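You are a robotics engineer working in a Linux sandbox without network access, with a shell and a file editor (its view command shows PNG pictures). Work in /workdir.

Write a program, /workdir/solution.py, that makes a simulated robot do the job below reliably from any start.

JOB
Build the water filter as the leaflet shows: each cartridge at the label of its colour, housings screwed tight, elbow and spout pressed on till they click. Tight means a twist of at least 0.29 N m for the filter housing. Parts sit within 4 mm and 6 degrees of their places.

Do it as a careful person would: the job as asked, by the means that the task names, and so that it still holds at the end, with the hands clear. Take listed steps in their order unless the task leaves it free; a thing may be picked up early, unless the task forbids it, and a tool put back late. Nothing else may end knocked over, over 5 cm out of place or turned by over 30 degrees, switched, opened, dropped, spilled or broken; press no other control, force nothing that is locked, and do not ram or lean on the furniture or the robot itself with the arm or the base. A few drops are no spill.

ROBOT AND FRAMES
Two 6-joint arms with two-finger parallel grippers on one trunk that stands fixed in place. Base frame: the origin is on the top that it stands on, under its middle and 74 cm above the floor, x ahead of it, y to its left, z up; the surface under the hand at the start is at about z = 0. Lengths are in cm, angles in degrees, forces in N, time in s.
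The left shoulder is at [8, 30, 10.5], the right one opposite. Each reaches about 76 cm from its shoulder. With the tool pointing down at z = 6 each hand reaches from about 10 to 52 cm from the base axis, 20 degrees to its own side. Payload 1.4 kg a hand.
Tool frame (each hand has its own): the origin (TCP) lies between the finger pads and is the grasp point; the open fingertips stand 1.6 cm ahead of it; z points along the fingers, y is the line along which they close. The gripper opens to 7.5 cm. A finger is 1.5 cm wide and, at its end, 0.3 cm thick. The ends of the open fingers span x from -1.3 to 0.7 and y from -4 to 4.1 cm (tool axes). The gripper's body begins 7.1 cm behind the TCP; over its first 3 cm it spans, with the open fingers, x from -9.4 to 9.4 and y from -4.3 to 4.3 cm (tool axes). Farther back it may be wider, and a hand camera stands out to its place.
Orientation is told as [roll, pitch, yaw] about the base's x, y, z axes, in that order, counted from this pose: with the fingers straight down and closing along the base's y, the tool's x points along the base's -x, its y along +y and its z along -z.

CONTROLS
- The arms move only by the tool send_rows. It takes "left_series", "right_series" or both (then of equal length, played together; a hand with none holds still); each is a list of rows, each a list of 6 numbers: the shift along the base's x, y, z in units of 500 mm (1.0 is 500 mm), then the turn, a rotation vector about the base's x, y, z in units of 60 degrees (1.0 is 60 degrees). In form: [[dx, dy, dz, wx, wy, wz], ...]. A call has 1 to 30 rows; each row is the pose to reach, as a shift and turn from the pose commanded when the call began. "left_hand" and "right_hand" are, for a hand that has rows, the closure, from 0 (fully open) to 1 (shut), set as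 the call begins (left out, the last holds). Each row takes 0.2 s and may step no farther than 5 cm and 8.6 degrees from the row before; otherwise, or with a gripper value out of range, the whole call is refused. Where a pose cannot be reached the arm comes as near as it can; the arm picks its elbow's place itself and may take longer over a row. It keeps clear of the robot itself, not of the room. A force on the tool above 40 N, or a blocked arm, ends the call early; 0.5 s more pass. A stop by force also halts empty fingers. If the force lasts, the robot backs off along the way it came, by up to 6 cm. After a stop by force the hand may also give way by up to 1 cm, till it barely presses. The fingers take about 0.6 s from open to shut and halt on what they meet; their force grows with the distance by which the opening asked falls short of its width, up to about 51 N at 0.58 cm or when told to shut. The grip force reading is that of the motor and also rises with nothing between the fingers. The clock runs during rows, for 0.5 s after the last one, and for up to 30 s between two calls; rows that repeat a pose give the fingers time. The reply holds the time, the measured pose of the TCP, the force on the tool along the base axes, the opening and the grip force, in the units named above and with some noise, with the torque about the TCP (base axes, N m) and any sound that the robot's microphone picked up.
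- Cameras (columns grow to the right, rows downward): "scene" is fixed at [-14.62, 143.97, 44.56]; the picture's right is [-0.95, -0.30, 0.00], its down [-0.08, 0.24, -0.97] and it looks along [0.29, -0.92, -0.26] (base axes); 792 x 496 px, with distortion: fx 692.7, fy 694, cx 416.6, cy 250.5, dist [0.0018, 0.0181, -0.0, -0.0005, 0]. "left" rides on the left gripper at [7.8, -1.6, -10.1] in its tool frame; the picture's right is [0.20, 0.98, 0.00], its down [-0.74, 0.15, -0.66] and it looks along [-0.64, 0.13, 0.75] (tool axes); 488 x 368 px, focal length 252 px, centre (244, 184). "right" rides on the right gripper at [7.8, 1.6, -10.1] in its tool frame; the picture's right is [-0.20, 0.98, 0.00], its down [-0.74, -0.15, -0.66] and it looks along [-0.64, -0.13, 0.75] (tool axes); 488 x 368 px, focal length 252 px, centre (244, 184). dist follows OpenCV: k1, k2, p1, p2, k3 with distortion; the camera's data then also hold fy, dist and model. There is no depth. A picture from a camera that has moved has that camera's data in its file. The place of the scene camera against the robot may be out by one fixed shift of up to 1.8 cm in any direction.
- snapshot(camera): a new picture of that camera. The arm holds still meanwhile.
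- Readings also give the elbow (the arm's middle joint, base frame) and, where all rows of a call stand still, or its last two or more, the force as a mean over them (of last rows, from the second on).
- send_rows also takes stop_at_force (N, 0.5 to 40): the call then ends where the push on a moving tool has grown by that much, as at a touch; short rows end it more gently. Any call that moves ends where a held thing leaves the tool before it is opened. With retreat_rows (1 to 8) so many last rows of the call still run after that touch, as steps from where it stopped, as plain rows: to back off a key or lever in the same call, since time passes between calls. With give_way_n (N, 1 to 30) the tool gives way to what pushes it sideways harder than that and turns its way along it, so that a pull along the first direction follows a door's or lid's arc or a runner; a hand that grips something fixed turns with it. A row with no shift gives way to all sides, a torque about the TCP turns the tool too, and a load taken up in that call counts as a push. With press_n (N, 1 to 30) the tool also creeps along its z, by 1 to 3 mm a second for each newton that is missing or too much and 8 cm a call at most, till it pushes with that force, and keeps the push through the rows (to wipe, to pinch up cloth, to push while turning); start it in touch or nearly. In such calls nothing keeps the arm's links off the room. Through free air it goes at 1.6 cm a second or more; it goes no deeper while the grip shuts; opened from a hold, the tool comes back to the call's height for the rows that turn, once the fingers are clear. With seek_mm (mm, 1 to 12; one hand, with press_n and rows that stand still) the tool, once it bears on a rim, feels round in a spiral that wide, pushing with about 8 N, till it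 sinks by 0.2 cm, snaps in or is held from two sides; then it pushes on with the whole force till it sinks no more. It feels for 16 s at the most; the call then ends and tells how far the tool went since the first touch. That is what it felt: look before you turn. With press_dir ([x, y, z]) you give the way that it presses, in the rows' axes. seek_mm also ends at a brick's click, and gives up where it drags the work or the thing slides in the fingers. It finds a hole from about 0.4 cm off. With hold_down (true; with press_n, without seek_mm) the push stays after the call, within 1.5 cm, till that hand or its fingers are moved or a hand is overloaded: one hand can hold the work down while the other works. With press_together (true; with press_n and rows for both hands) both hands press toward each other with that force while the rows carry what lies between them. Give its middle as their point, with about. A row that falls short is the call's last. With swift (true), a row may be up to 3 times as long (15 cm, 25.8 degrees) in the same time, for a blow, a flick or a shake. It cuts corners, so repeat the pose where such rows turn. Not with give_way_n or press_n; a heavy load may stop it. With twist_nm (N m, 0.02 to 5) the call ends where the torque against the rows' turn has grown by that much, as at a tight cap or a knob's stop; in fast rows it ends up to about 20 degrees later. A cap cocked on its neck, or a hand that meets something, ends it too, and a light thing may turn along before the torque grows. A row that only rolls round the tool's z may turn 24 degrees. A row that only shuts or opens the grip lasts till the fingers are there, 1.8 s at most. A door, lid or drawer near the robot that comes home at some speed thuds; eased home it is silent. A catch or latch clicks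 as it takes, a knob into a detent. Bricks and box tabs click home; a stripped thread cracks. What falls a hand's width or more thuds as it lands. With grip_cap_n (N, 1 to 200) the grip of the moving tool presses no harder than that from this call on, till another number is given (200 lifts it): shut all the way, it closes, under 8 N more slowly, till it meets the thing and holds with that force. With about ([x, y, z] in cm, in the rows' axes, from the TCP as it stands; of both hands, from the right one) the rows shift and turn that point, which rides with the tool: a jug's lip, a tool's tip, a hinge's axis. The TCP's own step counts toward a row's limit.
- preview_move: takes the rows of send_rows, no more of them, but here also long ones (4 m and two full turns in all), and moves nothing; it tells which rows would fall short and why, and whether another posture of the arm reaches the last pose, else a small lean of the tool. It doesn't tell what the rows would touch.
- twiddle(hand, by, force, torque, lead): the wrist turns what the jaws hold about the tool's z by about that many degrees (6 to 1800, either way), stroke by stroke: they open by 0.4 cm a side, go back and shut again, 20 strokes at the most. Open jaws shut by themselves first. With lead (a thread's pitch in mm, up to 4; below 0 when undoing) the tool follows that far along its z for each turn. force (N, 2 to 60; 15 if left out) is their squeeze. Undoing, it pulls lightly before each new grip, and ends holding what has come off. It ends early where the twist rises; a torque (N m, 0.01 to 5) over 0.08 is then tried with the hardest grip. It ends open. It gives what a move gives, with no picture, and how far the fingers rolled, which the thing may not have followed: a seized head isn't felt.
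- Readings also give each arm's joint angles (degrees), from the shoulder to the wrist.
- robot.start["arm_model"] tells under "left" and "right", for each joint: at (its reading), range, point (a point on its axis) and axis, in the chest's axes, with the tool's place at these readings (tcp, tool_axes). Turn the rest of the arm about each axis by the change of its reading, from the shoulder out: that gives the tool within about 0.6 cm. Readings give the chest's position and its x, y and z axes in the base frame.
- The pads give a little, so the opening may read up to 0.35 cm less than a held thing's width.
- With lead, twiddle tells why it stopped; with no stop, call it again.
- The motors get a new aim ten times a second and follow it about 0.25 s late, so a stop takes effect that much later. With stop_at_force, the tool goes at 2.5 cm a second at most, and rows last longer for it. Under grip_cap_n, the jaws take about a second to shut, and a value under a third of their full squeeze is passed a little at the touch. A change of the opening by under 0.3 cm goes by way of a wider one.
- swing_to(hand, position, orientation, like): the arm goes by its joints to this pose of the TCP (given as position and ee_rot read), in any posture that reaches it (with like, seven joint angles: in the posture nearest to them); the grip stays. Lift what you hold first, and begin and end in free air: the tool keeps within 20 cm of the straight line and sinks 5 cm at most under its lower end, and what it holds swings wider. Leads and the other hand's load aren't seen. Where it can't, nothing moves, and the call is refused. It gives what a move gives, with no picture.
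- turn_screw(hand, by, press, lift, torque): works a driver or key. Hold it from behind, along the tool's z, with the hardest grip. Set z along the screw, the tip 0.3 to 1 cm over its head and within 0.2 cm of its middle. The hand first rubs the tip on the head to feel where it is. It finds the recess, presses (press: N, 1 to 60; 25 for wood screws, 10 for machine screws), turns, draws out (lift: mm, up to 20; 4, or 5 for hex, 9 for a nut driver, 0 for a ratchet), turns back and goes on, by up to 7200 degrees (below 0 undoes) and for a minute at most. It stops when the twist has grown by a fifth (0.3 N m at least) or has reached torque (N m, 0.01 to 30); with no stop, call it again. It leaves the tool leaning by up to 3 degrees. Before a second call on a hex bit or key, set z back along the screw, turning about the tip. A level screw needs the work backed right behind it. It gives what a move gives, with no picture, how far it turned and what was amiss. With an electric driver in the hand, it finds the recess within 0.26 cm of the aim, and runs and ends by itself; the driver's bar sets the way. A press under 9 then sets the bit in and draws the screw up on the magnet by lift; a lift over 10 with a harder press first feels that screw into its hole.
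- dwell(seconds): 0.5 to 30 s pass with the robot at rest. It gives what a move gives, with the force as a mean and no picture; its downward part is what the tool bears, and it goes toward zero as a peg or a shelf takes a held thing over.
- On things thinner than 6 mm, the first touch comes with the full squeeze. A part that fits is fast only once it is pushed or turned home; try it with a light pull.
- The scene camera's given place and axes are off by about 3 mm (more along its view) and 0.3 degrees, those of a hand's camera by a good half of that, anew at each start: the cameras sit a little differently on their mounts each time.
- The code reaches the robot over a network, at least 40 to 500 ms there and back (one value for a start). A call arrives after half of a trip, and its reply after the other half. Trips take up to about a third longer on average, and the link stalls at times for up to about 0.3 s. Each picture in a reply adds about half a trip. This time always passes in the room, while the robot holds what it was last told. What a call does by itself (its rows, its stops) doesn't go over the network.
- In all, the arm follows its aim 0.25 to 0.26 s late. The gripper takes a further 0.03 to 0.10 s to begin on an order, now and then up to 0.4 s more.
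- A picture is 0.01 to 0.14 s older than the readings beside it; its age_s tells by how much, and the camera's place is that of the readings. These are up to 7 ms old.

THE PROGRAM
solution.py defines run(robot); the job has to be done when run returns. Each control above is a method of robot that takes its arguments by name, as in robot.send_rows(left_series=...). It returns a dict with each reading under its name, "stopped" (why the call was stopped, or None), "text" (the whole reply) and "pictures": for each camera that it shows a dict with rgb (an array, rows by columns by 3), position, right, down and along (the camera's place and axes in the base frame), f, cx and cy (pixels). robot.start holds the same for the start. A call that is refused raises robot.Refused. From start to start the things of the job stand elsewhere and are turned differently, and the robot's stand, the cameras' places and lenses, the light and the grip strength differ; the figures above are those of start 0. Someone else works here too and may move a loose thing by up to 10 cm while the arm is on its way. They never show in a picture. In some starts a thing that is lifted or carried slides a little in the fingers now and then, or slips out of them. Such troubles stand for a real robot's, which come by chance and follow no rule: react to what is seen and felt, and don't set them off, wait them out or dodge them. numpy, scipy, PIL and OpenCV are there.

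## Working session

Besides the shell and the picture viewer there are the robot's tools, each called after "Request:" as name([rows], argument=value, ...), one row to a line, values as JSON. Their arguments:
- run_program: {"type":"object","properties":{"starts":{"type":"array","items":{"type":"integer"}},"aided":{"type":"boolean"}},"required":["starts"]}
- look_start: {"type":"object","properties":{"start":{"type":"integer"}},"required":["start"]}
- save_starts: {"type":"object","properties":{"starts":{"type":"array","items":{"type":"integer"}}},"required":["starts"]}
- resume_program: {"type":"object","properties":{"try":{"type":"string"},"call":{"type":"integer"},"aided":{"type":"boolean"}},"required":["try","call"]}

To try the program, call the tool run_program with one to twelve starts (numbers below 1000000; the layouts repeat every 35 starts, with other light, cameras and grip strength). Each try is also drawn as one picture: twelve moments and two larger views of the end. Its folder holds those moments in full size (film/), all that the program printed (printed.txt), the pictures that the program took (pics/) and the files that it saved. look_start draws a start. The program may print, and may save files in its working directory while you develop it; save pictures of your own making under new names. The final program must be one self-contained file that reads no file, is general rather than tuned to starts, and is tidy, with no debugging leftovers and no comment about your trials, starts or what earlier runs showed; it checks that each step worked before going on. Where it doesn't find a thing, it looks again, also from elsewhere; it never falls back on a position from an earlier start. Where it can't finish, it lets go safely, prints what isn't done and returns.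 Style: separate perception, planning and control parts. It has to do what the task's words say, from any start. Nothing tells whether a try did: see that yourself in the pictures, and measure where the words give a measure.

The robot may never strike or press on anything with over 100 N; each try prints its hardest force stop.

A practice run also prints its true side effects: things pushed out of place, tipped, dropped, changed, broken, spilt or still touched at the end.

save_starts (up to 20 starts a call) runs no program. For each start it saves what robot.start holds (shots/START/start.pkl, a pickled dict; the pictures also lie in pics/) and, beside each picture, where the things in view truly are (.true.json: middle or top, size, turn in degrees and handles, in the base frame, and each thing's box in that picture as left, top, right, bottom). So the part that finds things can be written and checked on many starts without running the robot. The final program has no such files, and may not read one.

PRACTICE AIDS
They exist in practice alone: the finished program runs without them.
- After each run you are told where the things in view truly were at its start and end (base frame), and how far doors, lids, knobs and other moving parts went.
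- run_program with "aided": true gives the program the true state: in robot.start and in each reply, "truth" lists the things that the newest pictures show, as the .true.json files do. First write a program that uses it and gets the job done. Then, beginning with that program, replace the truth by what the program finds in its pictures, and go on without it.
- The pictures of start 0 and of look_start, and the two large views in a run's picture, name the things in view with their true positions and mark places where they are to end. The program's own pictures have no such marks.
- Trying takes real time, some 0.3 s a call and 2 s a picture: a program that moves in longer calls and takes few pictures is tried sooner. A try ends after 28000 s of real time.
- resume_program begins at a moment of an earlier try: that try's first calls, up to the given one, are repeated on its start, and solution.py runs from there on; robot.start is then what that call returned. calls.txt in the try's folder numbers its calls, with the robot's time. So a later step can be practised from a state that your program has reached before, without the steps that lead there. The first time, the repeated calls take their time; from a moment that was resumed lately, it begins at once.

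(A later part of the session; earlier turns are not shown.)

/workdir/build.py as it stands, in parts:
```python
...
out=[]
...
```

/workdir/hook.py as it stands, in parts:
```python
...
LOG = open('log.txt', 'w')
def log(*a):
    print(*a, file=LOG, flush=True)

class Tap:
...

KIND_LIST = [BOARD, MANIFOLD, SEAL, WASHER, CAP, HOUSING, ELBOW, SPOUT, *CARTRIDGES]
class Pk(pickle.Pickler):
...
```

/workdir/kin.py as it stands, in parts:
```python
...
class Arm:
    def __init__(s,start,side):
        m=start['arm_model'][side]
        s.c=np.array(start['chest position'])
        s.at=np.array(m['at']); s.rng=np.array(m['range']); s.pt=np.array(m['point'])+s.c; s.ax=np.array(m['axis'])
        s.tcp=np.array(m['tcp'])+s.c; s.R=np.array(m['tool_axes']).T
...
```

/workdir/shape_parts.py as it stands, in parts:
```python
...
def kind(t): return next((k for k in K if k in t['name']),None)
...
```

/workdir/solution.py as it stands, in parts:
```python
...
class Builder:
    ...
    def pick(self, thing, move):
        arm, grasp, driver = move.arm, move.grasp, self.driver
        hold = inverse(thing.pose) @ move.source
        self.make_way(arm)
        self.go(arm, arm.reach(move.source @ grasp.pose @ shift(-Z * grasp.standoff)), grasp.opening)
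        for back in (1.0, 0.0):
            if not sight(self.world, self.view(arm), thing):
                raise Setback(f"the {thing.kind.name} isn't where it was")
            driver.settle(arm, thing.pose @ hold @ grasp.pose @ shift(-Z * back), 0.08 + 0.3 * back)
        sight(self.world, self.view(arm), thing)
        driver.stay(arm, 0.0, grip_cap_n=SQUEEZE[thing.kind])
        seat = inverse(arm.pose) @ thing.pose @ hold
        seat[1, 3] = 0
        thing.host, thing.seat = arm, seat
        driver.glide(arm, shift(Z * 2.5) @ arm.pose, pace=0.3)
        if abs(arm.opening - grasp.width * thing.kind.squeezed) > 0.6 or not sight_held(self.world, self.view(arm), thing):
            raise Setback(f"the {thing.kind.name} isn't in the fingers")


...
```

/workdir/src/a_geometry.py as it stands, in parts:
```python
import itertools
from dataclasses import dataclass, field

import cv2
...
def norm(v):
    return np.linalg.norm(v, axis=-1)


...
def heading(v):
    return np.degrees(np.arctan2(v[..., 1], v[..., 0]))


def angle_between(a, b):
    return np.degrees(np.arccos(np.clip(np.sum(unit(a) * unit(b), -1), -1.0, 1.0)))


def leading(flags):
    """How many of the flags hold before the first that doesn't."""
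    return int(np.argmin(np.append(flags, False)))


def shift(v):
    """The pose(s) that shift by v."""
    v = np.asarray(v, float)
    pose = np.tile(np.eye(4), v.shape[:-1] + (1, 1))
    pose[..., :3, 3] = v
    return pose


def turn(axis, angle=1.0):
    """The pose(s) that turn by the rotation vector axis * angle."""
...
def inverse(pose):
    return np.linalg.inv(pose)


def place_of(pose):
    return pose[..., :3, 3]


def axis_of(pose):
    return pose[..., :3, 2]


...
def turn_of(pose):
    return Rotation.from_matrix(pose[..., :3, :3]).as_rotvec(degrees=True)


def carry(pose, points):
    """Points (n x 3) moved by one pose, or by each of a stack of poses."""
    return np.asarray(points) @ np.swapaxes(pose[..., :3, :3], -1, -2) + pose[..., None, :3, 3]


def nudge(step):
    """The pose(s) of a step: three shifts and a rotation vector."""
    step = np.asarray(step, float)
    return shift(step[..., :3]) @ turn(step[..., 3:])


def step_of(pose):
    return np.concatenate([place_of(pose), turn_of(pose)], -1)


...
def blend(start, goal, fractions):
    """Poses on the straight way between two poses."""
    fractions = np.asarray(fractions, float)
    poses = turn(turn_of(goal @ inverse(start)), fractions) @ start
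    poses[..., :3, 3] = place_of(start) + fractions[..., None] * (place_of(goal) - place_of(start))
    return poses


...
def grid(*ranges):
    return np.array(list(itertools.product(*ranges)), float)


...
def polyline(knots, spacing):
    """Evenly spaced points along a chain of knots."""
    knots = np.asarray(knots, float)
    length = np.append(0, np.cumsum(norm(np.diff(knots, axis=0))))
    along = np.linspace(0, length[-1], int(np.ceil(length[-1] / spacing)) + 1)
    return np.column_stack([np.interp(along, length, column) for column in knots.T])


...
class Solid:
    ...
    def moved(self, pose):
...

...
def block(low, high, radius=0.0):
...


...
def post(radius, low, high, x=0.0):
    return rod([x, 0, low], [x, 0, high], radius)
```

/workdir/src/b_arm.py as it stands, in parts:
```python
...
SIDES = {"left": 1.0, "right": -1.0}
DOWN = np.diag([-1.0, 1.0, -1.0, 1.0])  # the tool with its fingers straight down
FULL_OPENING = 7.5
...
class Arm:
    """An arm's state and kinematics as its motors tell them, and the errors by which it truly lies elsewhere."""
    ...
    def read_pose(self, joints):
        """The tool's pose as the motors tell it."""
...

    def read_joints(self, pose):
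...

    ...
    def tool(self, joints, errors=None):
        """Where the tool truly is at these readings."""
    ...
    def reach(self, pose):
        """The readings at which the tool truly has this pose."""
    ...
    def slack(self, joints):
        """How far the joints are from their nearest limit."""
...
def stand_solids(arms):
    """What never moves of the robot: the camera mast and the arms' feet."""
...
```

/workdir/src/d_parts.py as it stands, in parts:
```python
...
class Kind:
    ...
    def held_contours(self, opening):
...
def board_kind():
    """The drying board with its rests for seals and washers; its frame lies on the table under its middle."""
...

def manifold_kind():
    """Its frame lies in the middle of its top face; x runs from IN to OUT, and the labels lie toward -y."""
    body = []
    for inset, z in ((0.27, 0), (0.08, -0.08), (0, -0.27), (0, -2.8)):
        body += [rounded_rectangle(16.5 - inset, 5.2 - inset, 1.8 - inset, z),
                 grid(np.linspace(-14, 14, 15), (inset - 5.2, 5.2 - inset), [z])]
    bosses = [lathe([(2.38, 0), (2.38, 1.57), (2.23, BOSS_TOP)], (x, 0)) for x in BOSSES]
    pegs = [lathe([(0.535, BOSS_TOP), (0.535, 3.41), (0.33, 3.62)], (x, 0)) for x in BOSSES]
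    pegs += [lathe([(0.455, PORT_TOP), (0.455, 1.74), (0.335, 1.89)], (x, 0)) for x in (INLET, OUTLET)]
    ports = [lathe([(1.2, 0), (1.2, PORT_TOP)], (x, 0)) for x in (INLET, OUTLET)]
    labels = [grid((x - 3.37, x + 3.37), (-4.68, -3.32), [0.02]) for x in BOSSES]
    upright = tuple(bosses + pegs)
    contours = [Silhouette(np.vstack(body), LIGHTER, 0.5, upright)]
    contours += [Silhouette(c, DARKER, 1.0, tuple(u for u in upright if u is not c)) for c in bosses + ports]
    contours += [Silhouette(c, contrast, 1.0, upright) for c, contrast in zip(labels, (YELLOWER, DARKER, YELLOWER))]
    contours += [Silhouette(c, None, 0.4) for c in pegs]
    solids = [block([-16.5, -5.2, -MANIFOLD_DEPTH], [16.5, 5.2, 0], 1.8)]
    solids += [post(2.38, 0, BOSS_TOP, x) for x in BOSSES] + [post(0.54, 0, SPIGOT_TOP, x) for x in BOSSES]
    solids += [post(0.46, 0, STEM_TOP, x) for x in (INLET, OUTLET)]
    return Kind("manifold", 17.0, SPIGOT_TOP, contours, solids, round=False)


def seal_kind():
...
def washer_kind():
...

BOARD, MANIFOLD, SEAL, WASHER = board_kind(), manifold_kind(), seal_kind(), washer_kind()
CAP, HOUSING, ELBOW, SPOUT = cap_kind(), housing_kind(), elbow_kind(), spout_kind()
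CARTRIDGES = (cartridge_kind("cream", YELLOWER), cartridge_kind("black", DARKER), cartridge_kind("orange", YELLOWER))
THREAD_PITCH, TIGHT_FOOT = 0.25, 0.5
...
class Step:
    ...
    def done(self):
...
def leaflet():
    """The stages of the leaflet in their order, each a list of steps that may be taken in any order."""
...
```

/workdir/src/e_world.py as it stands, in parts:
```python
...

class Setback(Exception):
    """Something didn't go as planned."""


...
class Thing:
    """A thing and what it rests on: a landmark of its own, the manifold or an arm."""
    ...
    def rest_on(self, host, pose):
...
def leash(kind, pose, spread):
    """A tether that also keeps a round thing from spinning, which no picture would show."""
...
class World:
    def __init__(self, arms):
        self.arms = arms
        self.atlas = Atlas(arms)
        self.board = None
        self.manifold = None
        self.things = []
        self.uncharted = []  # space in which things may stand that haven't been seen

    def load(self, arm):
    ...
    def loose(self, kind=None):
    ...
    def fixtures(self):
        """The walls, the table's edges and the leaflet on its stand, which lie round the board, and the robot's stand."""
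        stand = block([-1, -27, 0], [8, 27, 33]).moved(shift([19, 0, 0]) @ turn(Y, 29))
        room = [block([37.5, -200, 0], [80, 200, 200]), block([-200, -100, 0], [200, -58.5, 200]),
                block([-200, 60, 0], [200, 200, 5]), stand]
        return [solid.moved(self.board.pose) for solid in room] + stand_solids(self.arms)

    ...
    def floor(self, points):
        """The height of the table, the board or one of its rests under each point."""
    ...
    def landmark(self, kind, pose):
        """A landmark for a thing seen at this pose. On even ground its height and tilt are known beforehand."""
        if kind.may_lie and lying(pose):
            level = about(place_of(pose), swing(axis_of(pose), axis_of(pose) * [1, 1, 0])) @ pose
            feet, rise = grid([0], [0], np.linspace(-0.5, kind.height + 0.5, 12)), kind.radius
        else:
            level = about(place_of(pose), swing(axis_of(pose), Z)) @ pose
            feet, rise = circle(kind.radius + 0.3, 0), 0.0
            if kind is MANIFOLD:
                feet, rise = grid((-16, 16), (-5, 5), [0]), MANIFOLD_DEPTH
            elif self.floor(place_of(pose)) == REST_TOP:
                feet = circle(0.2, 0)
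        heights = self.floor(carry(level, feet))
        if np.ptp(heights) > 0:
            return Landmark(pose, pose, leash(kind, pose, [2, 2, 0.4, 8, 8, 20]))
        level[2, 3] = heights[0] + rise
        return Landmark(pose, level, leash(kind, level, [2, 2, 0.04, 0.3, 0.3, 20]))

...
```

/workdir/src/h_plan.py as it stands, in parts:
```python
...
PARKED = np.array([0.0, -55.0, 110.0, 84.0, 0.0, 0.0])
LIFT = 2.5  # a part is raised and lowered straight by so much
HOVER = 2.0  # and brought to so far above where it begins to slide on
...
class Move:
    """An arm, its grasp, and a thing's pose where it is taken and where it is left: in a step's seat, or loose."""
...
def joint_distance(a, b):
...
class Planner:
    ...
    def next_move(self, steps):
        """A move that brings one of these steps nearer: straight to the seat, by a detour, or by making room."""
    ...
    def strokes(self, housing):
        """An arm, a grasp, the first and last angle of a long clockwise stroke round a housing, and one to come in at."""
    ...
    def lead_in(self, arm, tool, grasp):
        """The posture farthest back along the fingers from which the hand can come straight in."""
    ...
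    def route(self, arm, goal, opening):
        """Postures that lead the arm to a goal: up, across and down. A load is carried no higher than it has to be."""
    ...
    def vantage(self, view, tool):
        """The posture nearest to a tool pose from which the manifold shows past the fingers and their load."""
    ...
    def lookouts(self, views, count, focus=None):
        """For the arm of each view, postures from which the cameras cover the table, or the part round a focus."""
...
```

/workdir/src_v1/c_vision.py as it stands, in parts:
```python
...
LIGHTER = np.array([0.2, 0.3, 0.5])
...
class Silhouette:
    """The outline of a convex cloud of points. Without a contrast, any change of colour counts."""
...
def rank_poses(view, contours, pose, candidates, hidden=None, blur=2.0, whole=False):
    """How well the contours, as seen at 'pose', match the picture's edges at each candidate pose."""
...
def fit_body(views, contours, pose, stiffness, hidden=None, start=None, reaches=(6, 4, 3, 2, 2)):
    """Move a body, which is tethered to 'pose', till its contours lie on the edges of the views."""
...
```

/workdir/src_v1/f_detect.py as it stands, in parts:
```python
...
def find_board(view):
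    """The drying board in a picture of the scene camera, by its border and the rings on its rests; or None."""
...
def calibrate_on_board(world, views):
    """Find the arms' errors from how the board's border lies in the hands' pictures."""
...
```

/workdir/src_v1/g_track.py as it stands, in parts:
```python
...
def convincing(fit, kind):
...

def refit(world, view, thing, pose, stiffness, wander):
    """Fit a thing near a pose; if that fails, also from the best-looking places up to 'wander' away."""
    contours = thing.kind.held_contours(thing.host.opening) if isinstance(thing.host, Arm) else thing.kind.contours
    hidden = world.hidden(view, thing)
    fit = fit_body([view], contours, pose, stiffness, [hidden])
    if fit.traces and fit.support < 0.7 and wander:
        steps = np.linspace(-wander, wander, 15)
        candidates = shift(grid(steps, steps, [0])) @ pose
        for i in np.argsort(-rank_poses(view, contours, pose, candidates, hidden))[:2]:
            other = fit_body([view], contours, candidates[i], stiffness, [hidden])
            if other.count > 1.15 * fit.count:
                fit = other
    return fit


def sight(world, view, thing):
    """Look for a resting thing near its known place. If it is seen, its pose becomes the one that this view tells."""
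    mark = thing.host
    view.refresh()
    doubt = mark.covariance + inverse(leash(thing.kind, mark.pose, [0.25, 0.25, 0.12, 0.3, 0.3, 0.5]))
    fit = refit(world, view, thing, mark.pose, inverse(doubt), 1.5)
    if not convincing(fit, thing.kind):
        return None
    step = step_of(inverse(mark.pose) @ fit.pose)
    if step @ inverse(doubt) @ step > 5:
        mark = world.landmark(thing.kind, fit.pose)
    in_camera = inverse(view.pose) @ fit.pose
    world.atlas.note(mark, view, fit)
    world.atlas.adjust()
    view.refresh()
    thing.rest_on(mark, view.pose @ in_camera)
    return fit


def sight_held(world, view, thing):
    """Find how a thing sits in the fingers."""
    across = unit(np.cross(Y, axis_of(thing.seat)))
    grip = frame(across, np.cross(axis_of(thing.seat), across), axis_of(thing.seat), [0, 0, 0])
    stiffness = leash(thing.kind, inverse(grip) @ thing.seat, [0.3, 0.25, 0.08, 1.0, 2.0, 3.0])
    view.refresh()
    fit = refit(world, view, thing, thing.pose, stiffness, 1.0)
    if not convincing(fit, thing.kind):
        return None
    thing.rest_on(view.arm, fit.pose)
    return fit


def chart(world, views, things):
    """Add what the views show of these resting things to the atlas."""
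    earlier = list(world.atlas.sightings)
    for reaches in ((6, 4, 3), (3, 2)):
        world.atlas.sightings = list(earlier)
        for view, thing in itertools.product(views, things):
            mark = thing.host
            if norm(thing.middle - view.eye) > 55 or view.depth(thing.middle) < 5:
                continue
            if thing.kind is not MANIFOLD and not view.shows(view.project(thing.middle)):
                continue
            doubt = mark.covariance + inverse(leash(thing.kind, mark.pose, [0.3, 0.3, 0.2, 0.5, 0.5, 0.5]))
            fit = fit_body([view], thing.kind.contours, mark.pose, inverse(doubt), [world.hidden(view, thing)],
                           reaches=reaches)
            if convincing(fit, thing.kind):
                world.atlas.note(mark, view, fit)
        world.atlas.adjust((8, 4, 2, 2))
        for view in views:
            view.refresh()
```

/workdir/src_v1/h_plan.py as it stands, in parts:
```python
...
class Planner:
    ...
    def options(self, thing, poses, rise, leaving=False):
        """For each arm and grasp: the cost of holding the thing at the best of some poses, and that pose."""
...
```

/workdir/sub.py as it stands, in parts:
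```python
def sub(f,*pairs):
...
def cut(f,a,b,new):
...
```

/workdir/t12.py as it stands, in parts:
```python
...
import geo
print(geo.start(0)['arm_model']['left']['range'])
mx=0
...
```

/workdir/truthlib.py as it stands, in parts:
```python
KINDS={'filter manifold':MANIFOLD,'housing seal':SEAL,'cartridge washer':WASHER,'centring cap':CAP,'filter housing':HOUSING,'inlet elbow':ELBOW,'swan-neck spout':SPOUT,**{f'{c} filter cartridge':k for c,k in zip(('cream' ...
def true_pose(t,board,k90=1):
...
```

View /workdir/v/a.png

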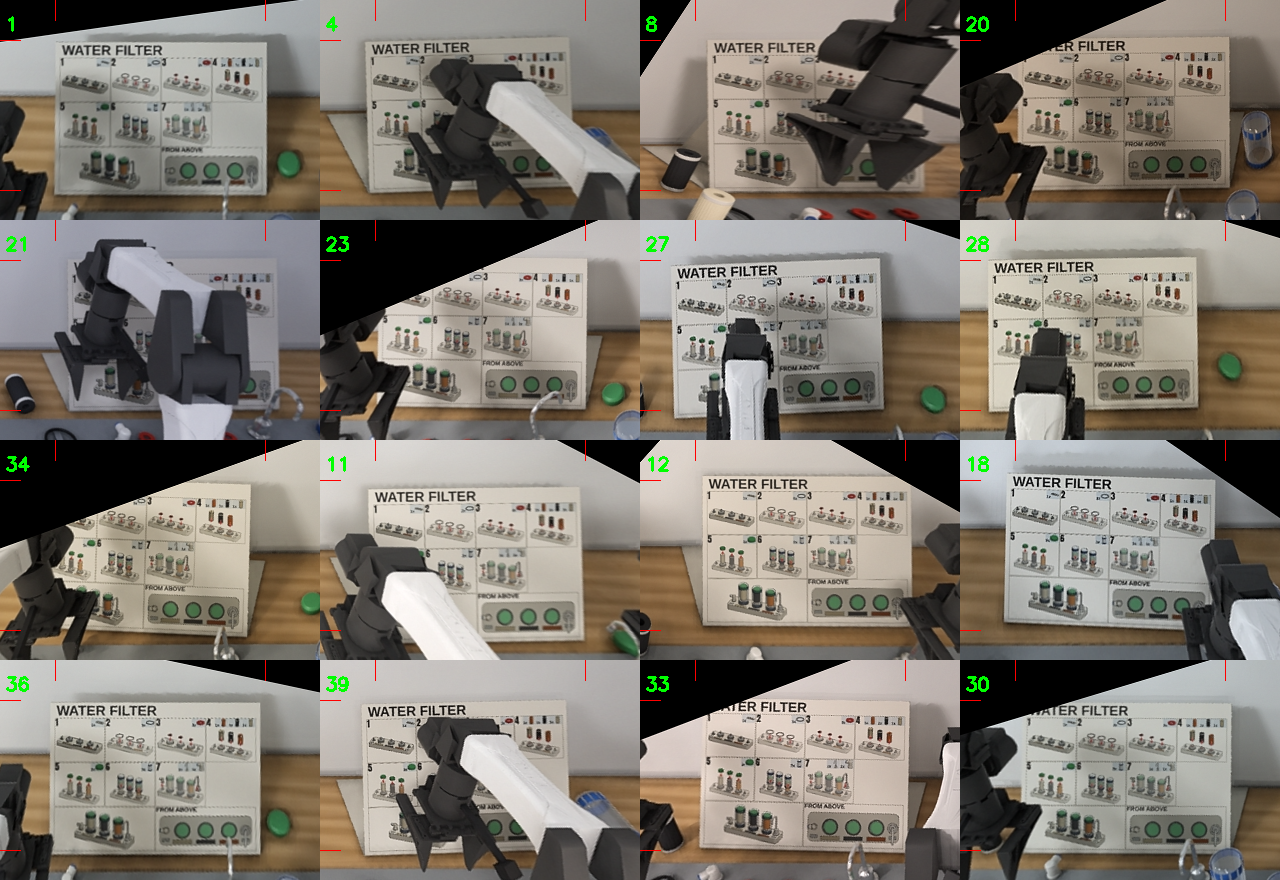

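```bash
cd /workdir && cat > src/i_control.py <<'EOF'
from h_plan import *
# ======================================================================================
# Control
# ======================================================================================


class Driver:
    """Sends the arms along postures and keeps their readings."""

    FRICTION_LAG = np.array([0.18, 0.4, 0.42, 0.28, 0.28, 0.25])  # by how much each joint trails its command

    def __init__(self, robot, arms):
        self.robot = robot
        self.arms = arms
        self.reply = None
        self.sounds = []
        self.read(robot.start)
        self.command = {arm: arm.read_pose(arm.joints) for arm in arms}
        self.lag = {arm: np.zeros(6) for arm in arms}
        self.droop = {arm: np.zeros(6) for arm in arms}

    def listen(self, reply):
        self.sounds += [line for line in reply["text"].splitlines() if line.startswith("heard")]

    def heard(self, *words):
        return any(word in sound for word in words for sound in self.sounds)

    def read(self, reply):
        self.reply = reply
        self.listen(reply)
        for arm in self.arms:
            pose = shift(reply[f"{arm.side}_position"])
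            pose[:3, :3] = Rotation.from_euler("xyz", reply[f"{arm.side}_ee_rot"], degrees=True).as_matrix()
            arm.joints = arm.read_joints(pose @ DOWN)
            arm.opening = reply[f"{arm.side}_width"]

    def picture(self, camera):
        reply = self.robot.snapshot(camera=camera)
        self.listen(reply)
        return reply["pictures"][camera]

    def torque(self, arm):
        return np.array(self.reply[f"{arm.side}_ft_torque"])

    def send(self, arm, poses, opening=None, **options):
        """One call that commands these poses. Tells why it stopped, or None."""
        start = self.command[arm]
        rows = np.hstack([place_of(poses - start) / 50, turn_of(poses @ inverse(start)) / 60])
        options[f"{arm.side}_series"] = rows.round(6).tolist()
        if opening is not None:
            options[f"{arm.side}_hand"] = float(np.clip(1 - opening / FULL_OPENING, 0, 1))
        try:
            self.read(self.robot.send_rows(**options))
        except self.robot.Refused as refusal:
            raise Setback(f"a move was refused: {refusal}") from refusal
        self.command[arm] = poses[-1]
        if self.reply["stopped"] or "out of reach" in self.reply["text"]:
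            self.command[arm] = arm.read_pose(arm.joints)
        return self.reply["stopped"]

    def send_joints(self, arm, joints, opening=None, **options):
        return self.send(arm, arm.read_pose(np.clip(joints, Arm.LOW - 1.7, Arm.HIGH + 1.7)), opening, **options)

    def stay(self, arm, opening=None, rows=3, **options):
        """A call whose rows stand still."""
        return self.send(arm, np.tile(self.command[arm], (rows, 1, 1)), opening, **options)

    def lag_after(self, lag, change):
        full = self.FRICTION_LAG * np.sign(change)
        return full + (lag - full) * np.exp(-np.abs(change) / 0.15)

    def follow(self, arm, way, opening=None, pace=1.0, **options):
        """Go through postures, easing in and out, each joint commanded ahead by its lag and droop."""
        way = polyline(np.vstack([arm.joints, way]), 1.0)
        tools = arm.read_pose(way)
        effort = [norm(place_of(tools[1:] - tools[:-1])) / 4.0, np.abs(np.diff(way, axis=0)).max(1) / 8.0,
                  norm(turn_of(tools[1:] @ inverse(tools[:-1]))) / 7.0]
        effort = np.append(0, np.cumsum(np.max(effort, 0))) / pace
        count = int(effort[-1] + min(3.0, 2 + effort[-1]))
        speeds = np.minimum(3, np.minimum(np.arange(count) + 1, count - np.arange(count)))
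        rows = np.column_stack([np.interp(np.cumsum(speeds) / speeds.sum() * effort[-1], effort, j) for j in way.T])
        for chunk in np.array_split(rows, (count + 27) // 28):
            commands = []
            for row, change in zip(chunk, np.diff(chunk, axis=0, prepend=[arm.joints])):
                self.lag[arm] = self.lag_after(self.lag[arm], change)
                commands.append(row + self.lag[arm] + self.droop[arm])
            if self.send_joints(arm, commands, opening, **options):
                break
        return self.reply["stopped"]

    def travel(self, arm, way, opening=None, pace=1.0):
        """Follow postures through free air, and learn the arm's droop from where it comes to rest."""
        if self.follow(arm, way, opening, pace):
            raise Setback(f"the {arm.side} arm was {self.reply['stopped']}")
        miss = way[-1] - arm.joints
        if norm(place_of(arm.tool(way[-1]) - arm.pose)) > 2.5:
            raise Setback(f"the {arm.side} arm has met something")
        self.droop[arm] = np.clip(self.droop[arm] + miss * np.clip(np.abs(miss).max() / 2, 0.25, 0.8), -2.5, 2.5)

    @staticmethod
    def line(arm, goal):
        """The postures on the straight way to a tool pose."""
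        way = arm.reach(blend(arm.pose, goal, np.linspace(0.1, 1, 10)))
        if arm.slack(way).min() < -6:
            raise Setback("a pose is out of reach")
        return way.clip(Arm.LOW - 1.2, Arm.HIGH + 1.2)

    def glide(self, arm, goal, opening=None, pace=0.5):
        self.travel(arm, self.line(arm, goal), opening, pace)

    def press(self, arm, goal, limit=15):
        """Go slowly toward a tool pose that may lie beyond a touch: the soft arm then presses."""
        return self.follow(arm, self.line(arm, goal), pace=0.3, stop_at_force=limit)

    def settle(self, arm, goal, tolerance, point=(0, 0, 0)):
        """Go to a tool pose, again and again till a point of the tool is within a tolerance; height counts half."""
        for _ in range(4):
            if norm((carry(arm.pose, [point]) - carry(goal, [point]))[0] * [1, 1, 0.5]) < tolerance:
                break
            self.glide(arm, goal, pace=0.35)

    def wind(self, arm, way, **options):
        """Go on from the present command by the changes of posture along a way, a row for each."""
        commands = arm.read_joints(self.command[arm]) + way - arm.joints
        return any(self.send_joints(arm, chunk, **options) for chunk in np.array_split(commands, (len(way) + 29) // 30))
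EOF
cat > src/j_task.py <<'EOF'
from i_control import *
# ======================================================================================
# The job
# ======================================================================================

SQUEEZE = {SEAL: 5, WASHER: 15, CAP: 20, HOUSING: 200, ELBOW: 200, SPOUT: 200, **dict.fromkeys(CARTRIDGES, 30)}
TWIST = 0.62  # N m as read: the 0.29 that count as tight, the joints' friction and a margin
MOST_SETBACKS = 25


class Builder:
    def __init__(self, robot):
        chest, models = np.array(robot.start["chest position"]), robot.start["arm_model"]
        self.arms = [Arm(side, chest + [*models[side]["point"][0][:2], models[side]["point"][1][2]]) for side in SIDES]
        self.world = World(self.arms)
        self.planner = Planner(self.world)
        self.driver = Driver(robot, self.arms)
        self.parked_views = []
        self.move = None

    def build(self):
        """Work through the leaflet. After a setback, put things straight and go on from how they then stand."""
        world, setbacks = self.world, 0
        self.begin()
        for _ in range(8 * len(world.steps)):
            if not world.open_steps():
                break
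            try:
                self.free_hands()
                self.advance(world.open_steps())
            except Setback as setback:
                setbacks += 1
                print(f"Trying again: {setback}.")
                if setbacks > MOST_SETBACKS:
                    raise

    def advance(self, steps):
        world = self.world
        if world.lost_at is not None or {MANIFOLD, *(step.kind for step in steps)} & set(world.missing()):
            self.search()
        if any(step.part for step in steps):
            self.screw(next(step for step in steps if step.part))
            return
        self.move = world.manifold and self.planner.next_move(steps)
        if not self.move:
            self.search()
            raise Setback(f"no way is found to mount the {steps[0].kind.name}")
        view = self.pick(self.move)
        if self.move.step:
            self.mount(self.move, view)
        else:
            self.put_down(self.move, self.move.target)

    # ---- Getting about ----

    def go(self, arm, joints, opening=None):
        way = self.planner.route(arm, joints, max(arm.opening, opening or 0))
        self.driver.travel(arm, way, opening, 0.8 if self.world.load(arm) else 1.0)

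    def park(self, but=None):
        for arm in self.arms:
            if arm is not but and joint_distance(arm.joints, PARKED) > 5:
                self.go(arm, PARKED)

    def draw_back(self, arm, distance):
        """Back out along the fingers, as far as the arm can."""
        way = arm.reach(arm.pose @ shift(-Z * np.linspace(0.1, distance, 10)[:, None]))
        self.driver.travel(arm, way[:max(1, leading(arm.slack(way) > -6))].clip(Arm.LOW - 1.2, Arm.HIGH + 1.2), pace=0.5)

    def grips(self, arm, kind, grasp):
        return max(grasp.width * kind.squeezed - 0.7, 0.3) < arm.opening < grasp.width + 0.6

    def free_hands(self):
        """Put back what a hand still holds, and get an empty hand clear of what it has reached for."""
        move = self.move
        if not move:
            return
        arm, thing = move.arm, move.thing
        if thing.host is arm and self.grips(arm, thing.kind, move.grasp):
            self.put_down(move, move.source)
            return
        if thing.host is arm:
            self.world.lose(thing)
        self.move = None
        self.driver.stay(arm, move.grasp.opening)
        self.draw_back(arm, move.grasp.standoff)

    def finish(self):
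        """Leave the hands empty and clear, and tell what isn't done."""
        for action in (self.free_hands, self.free_hands, self.park):
            try:
                action()
            except Setback as setback:
                print(f"While getting clear: {setback}.")
        undone = [f"{step.kind.name} at {step.place}" for step in self.world.steps if not step.done]
        print(f"Not done: {', '.join(undone)}." if undone else "The filter is built.")

    # ---- Looking ----

    def view(self, arm=None):
        return self.world.view(self.driver.picture(arm.side if arm else "scene"), arm)

    def tour(self, arms, count, focus=None):
        views = []
        for arm, stops in self.planner.lookouts([v for v in self.parked_views if v.arm in arms], count, focus).items():
            self.park(but=arm)
            for joints in stops:
                self.go(arm, joints, 0.3)
                views.append(self.view(arm))
        return views

    def begin(self):
        """Find the board, the arms' errors and all things."""
        world = self.world
        world.board = find_board(self.view())
        for arm in self.arms:
            self.go(arm, PARKED)
            self.driver.stay(arm, 0.3)
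        self.parked_views = [self.view(arm) for arm in self.arms]
        views = self.tour(self.arms, 6)
        calibrate_on_board(world, views)
        take_stock(world, views)

    def search(self):
        """Look for what is missing: round the place where it was lost, then everywhere."""
        world, focus, views = self.world, self.world.lost_at, []
        rounds = [(self.arms, 5, None)]
        if focus is not None:
            near, far = sorted(self.arms, key=lambda arm: norm(arm.base - focus))
            rounds = [([near], 3, focus), ([far], 2, focus)] + rounds
        for arms, count, centre in rounds:
            views += self.tour(arms, count, centre)
            take_stock(world, views)
            if not world.missing():
                break

    # ---- Taking and putting ----

    def pick(self, move):
        """Take a thing and lift it. Gives the view of it in the fingers."""
        thing, arm, grasp, driver = move.thing, move.arm, move.grasp, self.driver
        hold = inverse(thing.pose) @ move.source
        self.park(but=arm)
        self.go(arm, self.planner.lead_in(arm, move.source @ grasp.pose, grasp), grasp.opening)
        for backs in ([grasp.standoff - 0.7], [0.7, 0.0]):
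            if not sight(self.world, self.view(arm), thing):
                self.world.lose(thing)
                raise Setback(f"the {thing.kind.name} isn't where it was")
            if norm(place_of(thing.pose @ hold - move.source)) > 1.5:
                raise Setback(f"the {thing.kind.name} has moved")
            for back in backs:
                driver.settle(arm, thing.pose @ hold @ grasp.pose @ shift(-Z * back), 0.12 + 0.25 * back)
        move.source = thing.pose @ hold
        driver.stay(arm, 0.0, grip_cap_n=SQUEEZE[thing.kind])
        if not self.grips(arm, thing.kind, grasp):
            raise Setback(f"the fingers have missed the {thing.kind.name}")
        seat = inverse(arm.pose) @ move.source
        thing.host, thing.seat = arm, shift(-Y * place_of(seat @ grasp.pose)) @ seat
        driver.glide(arm, shift(Z * LIFT) @ arm.pose, pace=0.3)
        return self.look_at_load(move)

    def look_at_load(self, move):
        if not self.grips(move.arm, move.thing.kind, move.grasp):
            raise Setback(f"the {move.thing.kind.name} has slipped out")
        view = self.view(move.arm)
        sight_held(self.world, view, move.thing)
        return view

    def let_go(self, move):
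        """Open the fingers and back out. Gives the view of the thing that was left."""
        self.driver.stay(move.arm, move.grasp.opening)
        pose = move.thing.pose
        move.thing.rest_on(self.world.landmark(move.thing.kind, pose), pose)
        self.draw_back(move.arm, move.grasp.standoff)
        self.move = None
        return self.view(move.arm)

    def put_down(self, move, pose):
        thing, arm = move.thing, move.arm
        self.go(arm, arm.reach(shift(Z * LIFT) @ pose @ inverse(thing.seat)).clip(Arm.LOW, Arm.HIGH))
        self.look_at_load(move)
        self.driver.press(arm, shift(-Z * 0.1) @ pose @ inverse(thing.seat))
        if not sight(self.world, self.let_go(move), thing):
            self.world.lose(thing)

    def mount(self, move, view):
        """Bring the part in the fingers into its seat, let go, and see that it sits there."""
        thing, arm, step, world, driver = move.thing, move.arm, move.step, self.world, self.driver
        seat = inverse(world.manifold.pose) @ move.target
        seat[:3, 3] = place_of(step.seat)

        def tool_at(height, aside=(0, 0)):
            return world.manifold.pose @ shift([*aside, height]) @ seat @ inverse(thing.seat)

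        def look():
            return sight(world, self.look_at_load(move), world.manifold)

        self.go(arm, self.planner.vantage(view, tool_at(step.entry + HOVER)))
        if not look():
            world.lost_at = world.manifold.middle
            raise Setback("the manifold isn't where it was")
        if norm(place_of(tool_at(step.entry + HOVER) - arm.pose)) > 2:
            self.go(arm, driver.line(arm, tool_at(step.entry + HOVER))[-1])
            look()
        driver.sounds.clear()
        for aside in 0.2 * np.array([[0, 0], [0, 0], [1, 0], [-1, 0], [0, 1], [0, -1]]):
            for above in (0.9, 0.3):
                driver.settle(arm, tool_at(step.entry + above, aside), 0.15, place_of(thing.seat))
                look()
            if self.slide_on(move, tool_at, aside):
                break
            driver.glide(arm, tool_at(step.entry + HOVER), pace=0.3)
            look()
        else:
            raise Setback(f"the {thing.kind.name} doesn't go on")
        inspect(world, [self.let_go(move)], thing, step)
        if not step.part:
            raise Setback(f"the {thing.kind.name} doesn't sit right")

    def slide_on(self, move, tool_at, aside):
        """Lower the part till it is home; elbow and spout are pressed till they click. Tells whether that worked."""
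        thing, arm, step, driver = move.thing, move.arm, move.step, self.driver
        home = move.grasp.drop

        def height():
            return (inverse(self.world.manifold.pose @ step.seat) @ thing.pose)[2, 3]

        levels = [step.entry - 0.2, step.entry - 0.8, 1.2, 0.5]
        for level in sorted({min(level, step.entry - 0.2) for level in levels if level > home + 0.2}, reverse=True):
            if height() > level + 0.25:
                driver.press(arm, tool_at(level, aside))
            if height() > level + 0.45:
                return False
        driver.press(arm, tool_at(home or -0.25, aside))
        if thing.kind not in (ELBOW, SPOUT):
            return height() < home + 0.35 and self.grips(arm, thing.kind, move.grasp)
        for depth in (0.8, 1.6, 2.6, 3.6):
            if not driver.heard("snap", "click"):
                driver.press(arm, tool_at(-depth, aside), 25)
        step.clicked = driver.heard("snap", "click")
        driver.follow(arm, driver.line(arm, shift(Z * 0.05) @ arm.pose))
        return step.clicked

    # ---- Screwing ----

    def screw(self, step):
        """Turn a housing that stands on its thread, stroke by stroke, till it is tight."""
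        housing, driver = step.part, self.driver
        arm, grasp, first, last, door = self.planner.strokes(housing)
        wide, turned = grasp.width + 1.3, 0.0

        def tool_at(angle):
            return housing.pose @ turn(Z, angle) @ grasp.pose

        def angle_now():
            middle = (first + last) / 2
            return middle + heading((inverse(tool_at(middle) @ inverse(grasp.pose)) @ arm.pose @ inverse(grasp.pose))[:, 0])

        def arc(angles):
            return arm.reach(housing.pose @ turn(Z, angles) @ inverse(housing.pose) @ arm.pose)

        self.park(but=arm)
        self.go(arm, arm.reach(tool_at(door) @ shift(-4 * Z)), wide)
        inspect(self.world, [self.view(arm)], housing, step)
        if not step.part:
            raise Setback("the housing doesn't stand on its thread")
        self.move = Move(housing, arm, grasp, housing.pose, housing.pose, 0.0)
        driver.glide(arm, tool_at(door))
        while not step.tight:
            if turned > 8 * 360:
                raise Setback("the housing doesn't get tight")
            driver.travel(arm, arm.reach(tool_at(np.linspace(angle_now(), first, 20))))
            driver.settle(arm, tool_at(first), 0.25)
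            driver.stay(arm, 0.0, grip_cap_n=SQUEEZE[HOUSING])
            if not self.grips(arm, HOUSING, grasp):
                raise Setback("the fingers have missed the housing")
            share = np.linspace(0, 1, int((first - last) / (7 if turned < 600 else 4.5)) + 2)[1:]
            sinking = shift(-Z * (np.minimum(3 * share, 0.4) + share * THREAD_PITCH * (first - last) / 360)[:, None])
            if driver.wind(arm, arm.reach(sinking @ arm.tool(arc(share * (last - first)))), twist_nm=0.4):
                for _ in range(7):
                    driver.wind(arm, arc([-1, -2, -2, -2]))
                    step.tight = driver.torque(arm) @ axis_of(housing.pose) > TWIST
                    if step.tight:
                        break
            turned += first - angle_now()
            housing.seat[2, 3] = max(TIGHT_FOOT, housing.seat[2, 3] - THREAD_PITCH * (first - angle_now()) / 360)
            driver.follow(arm, driver.line(arm, shift(Z * 0.02) @ arm.pose), wide)
        driver.travel(arm, arm.reach(tool_at(np.linspace(angle_now(), door, 20))))
        self.draw_back(arm, 4)
        self.move = None
        inspect(self.world, [self.view(arm)], housing, step)


def run(robot):
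    builder = Builder(robot)
    try:
        builder.build()
    except Setback as setback:
        print(f"Giving up: {setback}.")
    builder.finish()
EOF
cat > /tmp/e.py <<'EOF'
import sys; sys.path.insert(0,'/workdir')
from sub import *
sub('src/e_world.py','''        self.uncharted = []  # space in which things may stand that haven't been seen
''','''        self.uncharted = [block([-200, -200, 0], [200, 200, TALLEST])]  # where things may stand unseen
        self.lost_at = None
        self.stages = leaflet()
        self.steps = [step for stage in self.stages for step in stage]

    def open_steps(self):
        """What is left of the first stage that isn't done."""
        left = ([step for step in stage if not step.done] for stage in self.stages)
        return next(filter(None, left), [])

    def missing(self):
        """The kind of each thing whose place isn't known."""
        needed = Counter([MANIFOLD] + [step.kind for step in self.steps])
        return list((needed - Counter(thing.kind for thing in self.things)).elements())

    def lose(self, thing):
        self.things.remove(thing)
        self.lost_at = thing.middle
        self.uncharted = [post(14, 0, min(thing.kind.height + 2, TALLEST)).moved(shift(thing.middle * [1, 1, 0]))]
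''','''class Setback(''','''TALLEST = 14.5  # no loose thing stands higher


class Setback(''','''        stand = block([-1, -27, 0], [8, 27, 33]).moved(shift([19, 0, 0]) @ turn(Y, 29))
''','','''[200, 200, 5]), stand]
        return [solid.moved(self.board.pose) for solid in room] + stand_solids(self.arms)''','''[200, 200, 5])]
        easels = [self.easel.pose] if self.easel else self.board.pose @ shift(grid([18.5], (-7, 7), [0]))
        return ([solid.moved(self.board.pose) for solid in room] + stand_solids(self.arms)
                + [solid.moved(pose) for solid in EASEL.solids for pose in easels])''','''        self.manifold = None
''','''        self.easel = None
        self.manifold = None
''','''        heights = self.floor(carry(level, feet))
        if np.ptp(heights) > 0:''','''        heights = self.floor(carry(level, feet))
        if np.ptp(heights) > 0 or level[2, 3] > heights[0] + rise + 1.5:''')
sub('src/a_geometry.py','import itertools\n','import itertools\nfrom collections import Counter\n')
sub('src/d_parts.py','''def manifold_kind():''','''def easel_kind():
    """The leaflet on its stand; its frame lies in the middle of the card's lower edge."""
    lean = turn(Y, 29)
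    card = Silhouette(carry(lean, grid([0], np.linspace(-21, 21, 15), np.linspace(0.2, 30, 11))), LIGHTER)
    solids = [block([-0.7, -21.5, 0], [2, 21.5, 31]).moved(lean), block([4, -21.5, 0], [20, 21.5, 6])]
    return Kind("easel", 21.0, 27.0, [card], solids, round=False)


def manifold_kind():''','''BOARD, MANIFOLD, SEAL, WASHER = board_kind(), manifold_kind(), seal_kind(), washer_kind()''','''BOARD, EASEL, MANIFOLD, SEAL, WASHER = board_kind(), easel_kind(), manifold_kind(), seal_kind(), washer_kind()''')
cut('src/g_track.py','def refit(','def sight(','''def refit(world, view, thing, pose, stiffness, candidates):
    """Fit a thing near a pose; if that fails, also from the best-looking of some other poses."""
    contours = thing.kind.held_contours(thing.host.opening) if isinstance(thing.host, Arm) else thing.kind.contours
    hidden = world.hidden(view, thing)
    fit = fit_body([view], contours, pose, stiffness, [hidden])
    if fit.traces and fit.support < 0.65 and len(candidates):
        for i in np.argsort(-rank_poses(view, contours, pose, candidates, hidden))[:2]:
            other = fit_body([view], contours, candidates[i], stiffness, [hidden])
            if other.count > 1.2 * fit.count and other.support > fit.support + 0.12:
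                fit = other
    return fit


def around(pose, distance, count=15):
    steps = np.linspace(-distance, distance, count)
    return shift(grid(steps, steps, [0])) @ pose


''')
sub('src/g_track.py','inverse(doubt), 1.5)','inverse(doubt), around(mark.pose, 1.5))','''    fit = refit(world, view, thing, thing.pose, stiffness, 1.0)
''','''    slides = nudge(grid(np.linspace(-1, 1, 9), [0], np.linspace(-0.5, 1.5, 9), [0], np.linspace(-24, 24, 13), [0]))
    fit = refit(world, view, thing, thing.pose, stiffness, view.arm.pose @ slides @ thing.seat)
''','''def chart(''','''def sits_in(world, pose, step):
    """Whether a part at this pose is in the step's seat."""
    off = inverse(world.manifold.pose @ step.seat) @ pose
    askew = angle_between(axis_of(off), Z) if step.kind.round else norm(turn_of(off))
    return norm(off[:2, 3]) < 0.5 and -1.2 < off[2, 3] < 0.4 and askew < 6 and (step.clicked or step.kind.round)


def inspect(world, views, thing, step):
    """See whether a part sits in its seat. It then rests on the manifold; if not, it is loose, or lost."""
    view, step.part = views[0], None
    if thing.host is not world.manifold:
        thing.host, thing.seat = world.manifold, step.seat.copy()
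    sight(world, view, world.manifold)
    expected = thing.pose
    fit = refit(world, view, thing, expected, leash(thing.kind, expected, [0.15, 0.15, 0.2, 2, 2, 4]), [])
    if not convincing(fit, thing.kind):
        world.lose(thing)
    elif sits_in(world, fit.pose, step):
        step.part = thing
    else:
        thing.rest_on(world.landmark(thing.kind, fit.pose), fit.pose)


def chart(''')
cut('hook.py','KIND_LIST =',None,'''_sits = sits_in
def sits_in(world, pose, step):
    r = _sits(world, pose, step)
    log('   SITS', step.kind.name, r, step_of(inverse(world.manifold.pose @ step.seat) @ pose))
    return r
_print = print
def print(*a, **k):
    if 'file' not in k: _print('PRINT', *a, file=LOG, flush=True); a = [str(x)[:70] for x in a]
    _print(*a, **k)

KIND_LIST = [BOARD, EASEL, MANIFOLD, SEAL, WASHER, CAP, HOUSING, ELBOW, SPOUT, *CARTRIDGES]
class Pk(pickle.Pickler):
    def persistent_id(self, o):
        if isinstance(o, Kind): return ('k', o.name)
        if isinstance(o, Tap): return ('c', 'TAP')
        if isinstance(o, type) and globals().get(o.__name__) is o and o.__name__ not in ('Rotation', 'Counter'): return ('c', o.__name__)
class Un(pickle.Unpickler):
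    def persistent_load(self, p):
        return globals()[p[1]] if p[0] == 'c' else next(k for k in KIND_LIST if k.name == p[1])

class Dev(Builder):
    def advance(self, steps):
        log(f'=== ADVANCE {steps[0].kind.name} {len(steps)} call {TAP.n} cpu {time.process_time():.0f}')
        for v in self.parked_views: v.rgb = np.zeros(v.rgb.shape[:2] + (0,))
        Pk(open(f'state_{TAP.n}.pkl', 'wb')).dump(self)
        if STOP and STOP(self, steps): raise KeyboardInterrupt
        Builder.advance(self, steps)
    def pick(self, m):
        log(f'MOVE {m.thing.kind.name} {m.arm.side} tilt {np.degrees(np.arctan2(-m.grasp.pose[2,0],-m.grasp.pose[2,2])):.0f} cost {m.cost:.1f}', m.thing.middle, '->', place_of(m.target), m.step and m.step.place)
        return Builder.pick(self, m)
    def slide_on(self, m, tool_at, aside):
        rel = lambda: step_of(inverse(self.world.manifold.pose @ m.step.seat) @ m.thing.pose)[:3]
        log('  rel before', rel()); r = Builder.slide_on(self, m, tool_at, aside); log('  SLIDE', m.thing.kind.name, r, rel())
        return r
    def begin(self):
        if not self.world.board: Builder.begin(self)

def true_stock(W, views):
    if not W.easel: W.easel = Thing(EASEL, W.board, shift([19, 0, 0]))
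    for t in TAP.alltruth[::-1]:
        k = KINDS.get(t['name'])
        if k in W.missing():
            p = true_pose(t, place_of(W.board.pose))
            if all(norm(place_of(p - o.pose)) > 1.5 for o in W.things if o.kind is k):
                W.things.append(Thing(k, W.landmark(k, p))); log('  true', t)
                if k is MANIFOLD: W.manifold = W.things[-1]
    chart(W, views, [W.manifold] + W.loose()); W.uncharted = []; W.lost_at = None
    log('missing', [k.name for k in W.missing()])

STOP = None; STATE = None
def run(robot):
    global TAP
    TAP = Tap(robot, int(STATE.split('_')[-1][:-4]) if STATE else 0)
    B = Un(open(STATE, 'rb')).load() if STATE else Dev(TAP)
    if STATE: B.driver.read(robot.start)
    try:
        try: B.build()
        except Setback as e: print('Giving up', e)
        B.finish()
    except KeyboardInterrupt: pass
    except Exception:
        log(traceback.format_exc()); _print(traceback.format_exc()[-300:])
    log(f'END cpu {time.process_time():.0f}')
''')
sub('hook.py','''    print(*a, file=LOG, flush=True)''','''    print(*a, file=LOG, flush=True)''')
EOF
python /tmp/e.py; cat > exp3.py <<'EOF'
take_stock = true_stock
STOP = lambda B, steps: True
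EOF
python build.py truthlib.py hook.py exp3.py && echo ok
```

```text
ok
```

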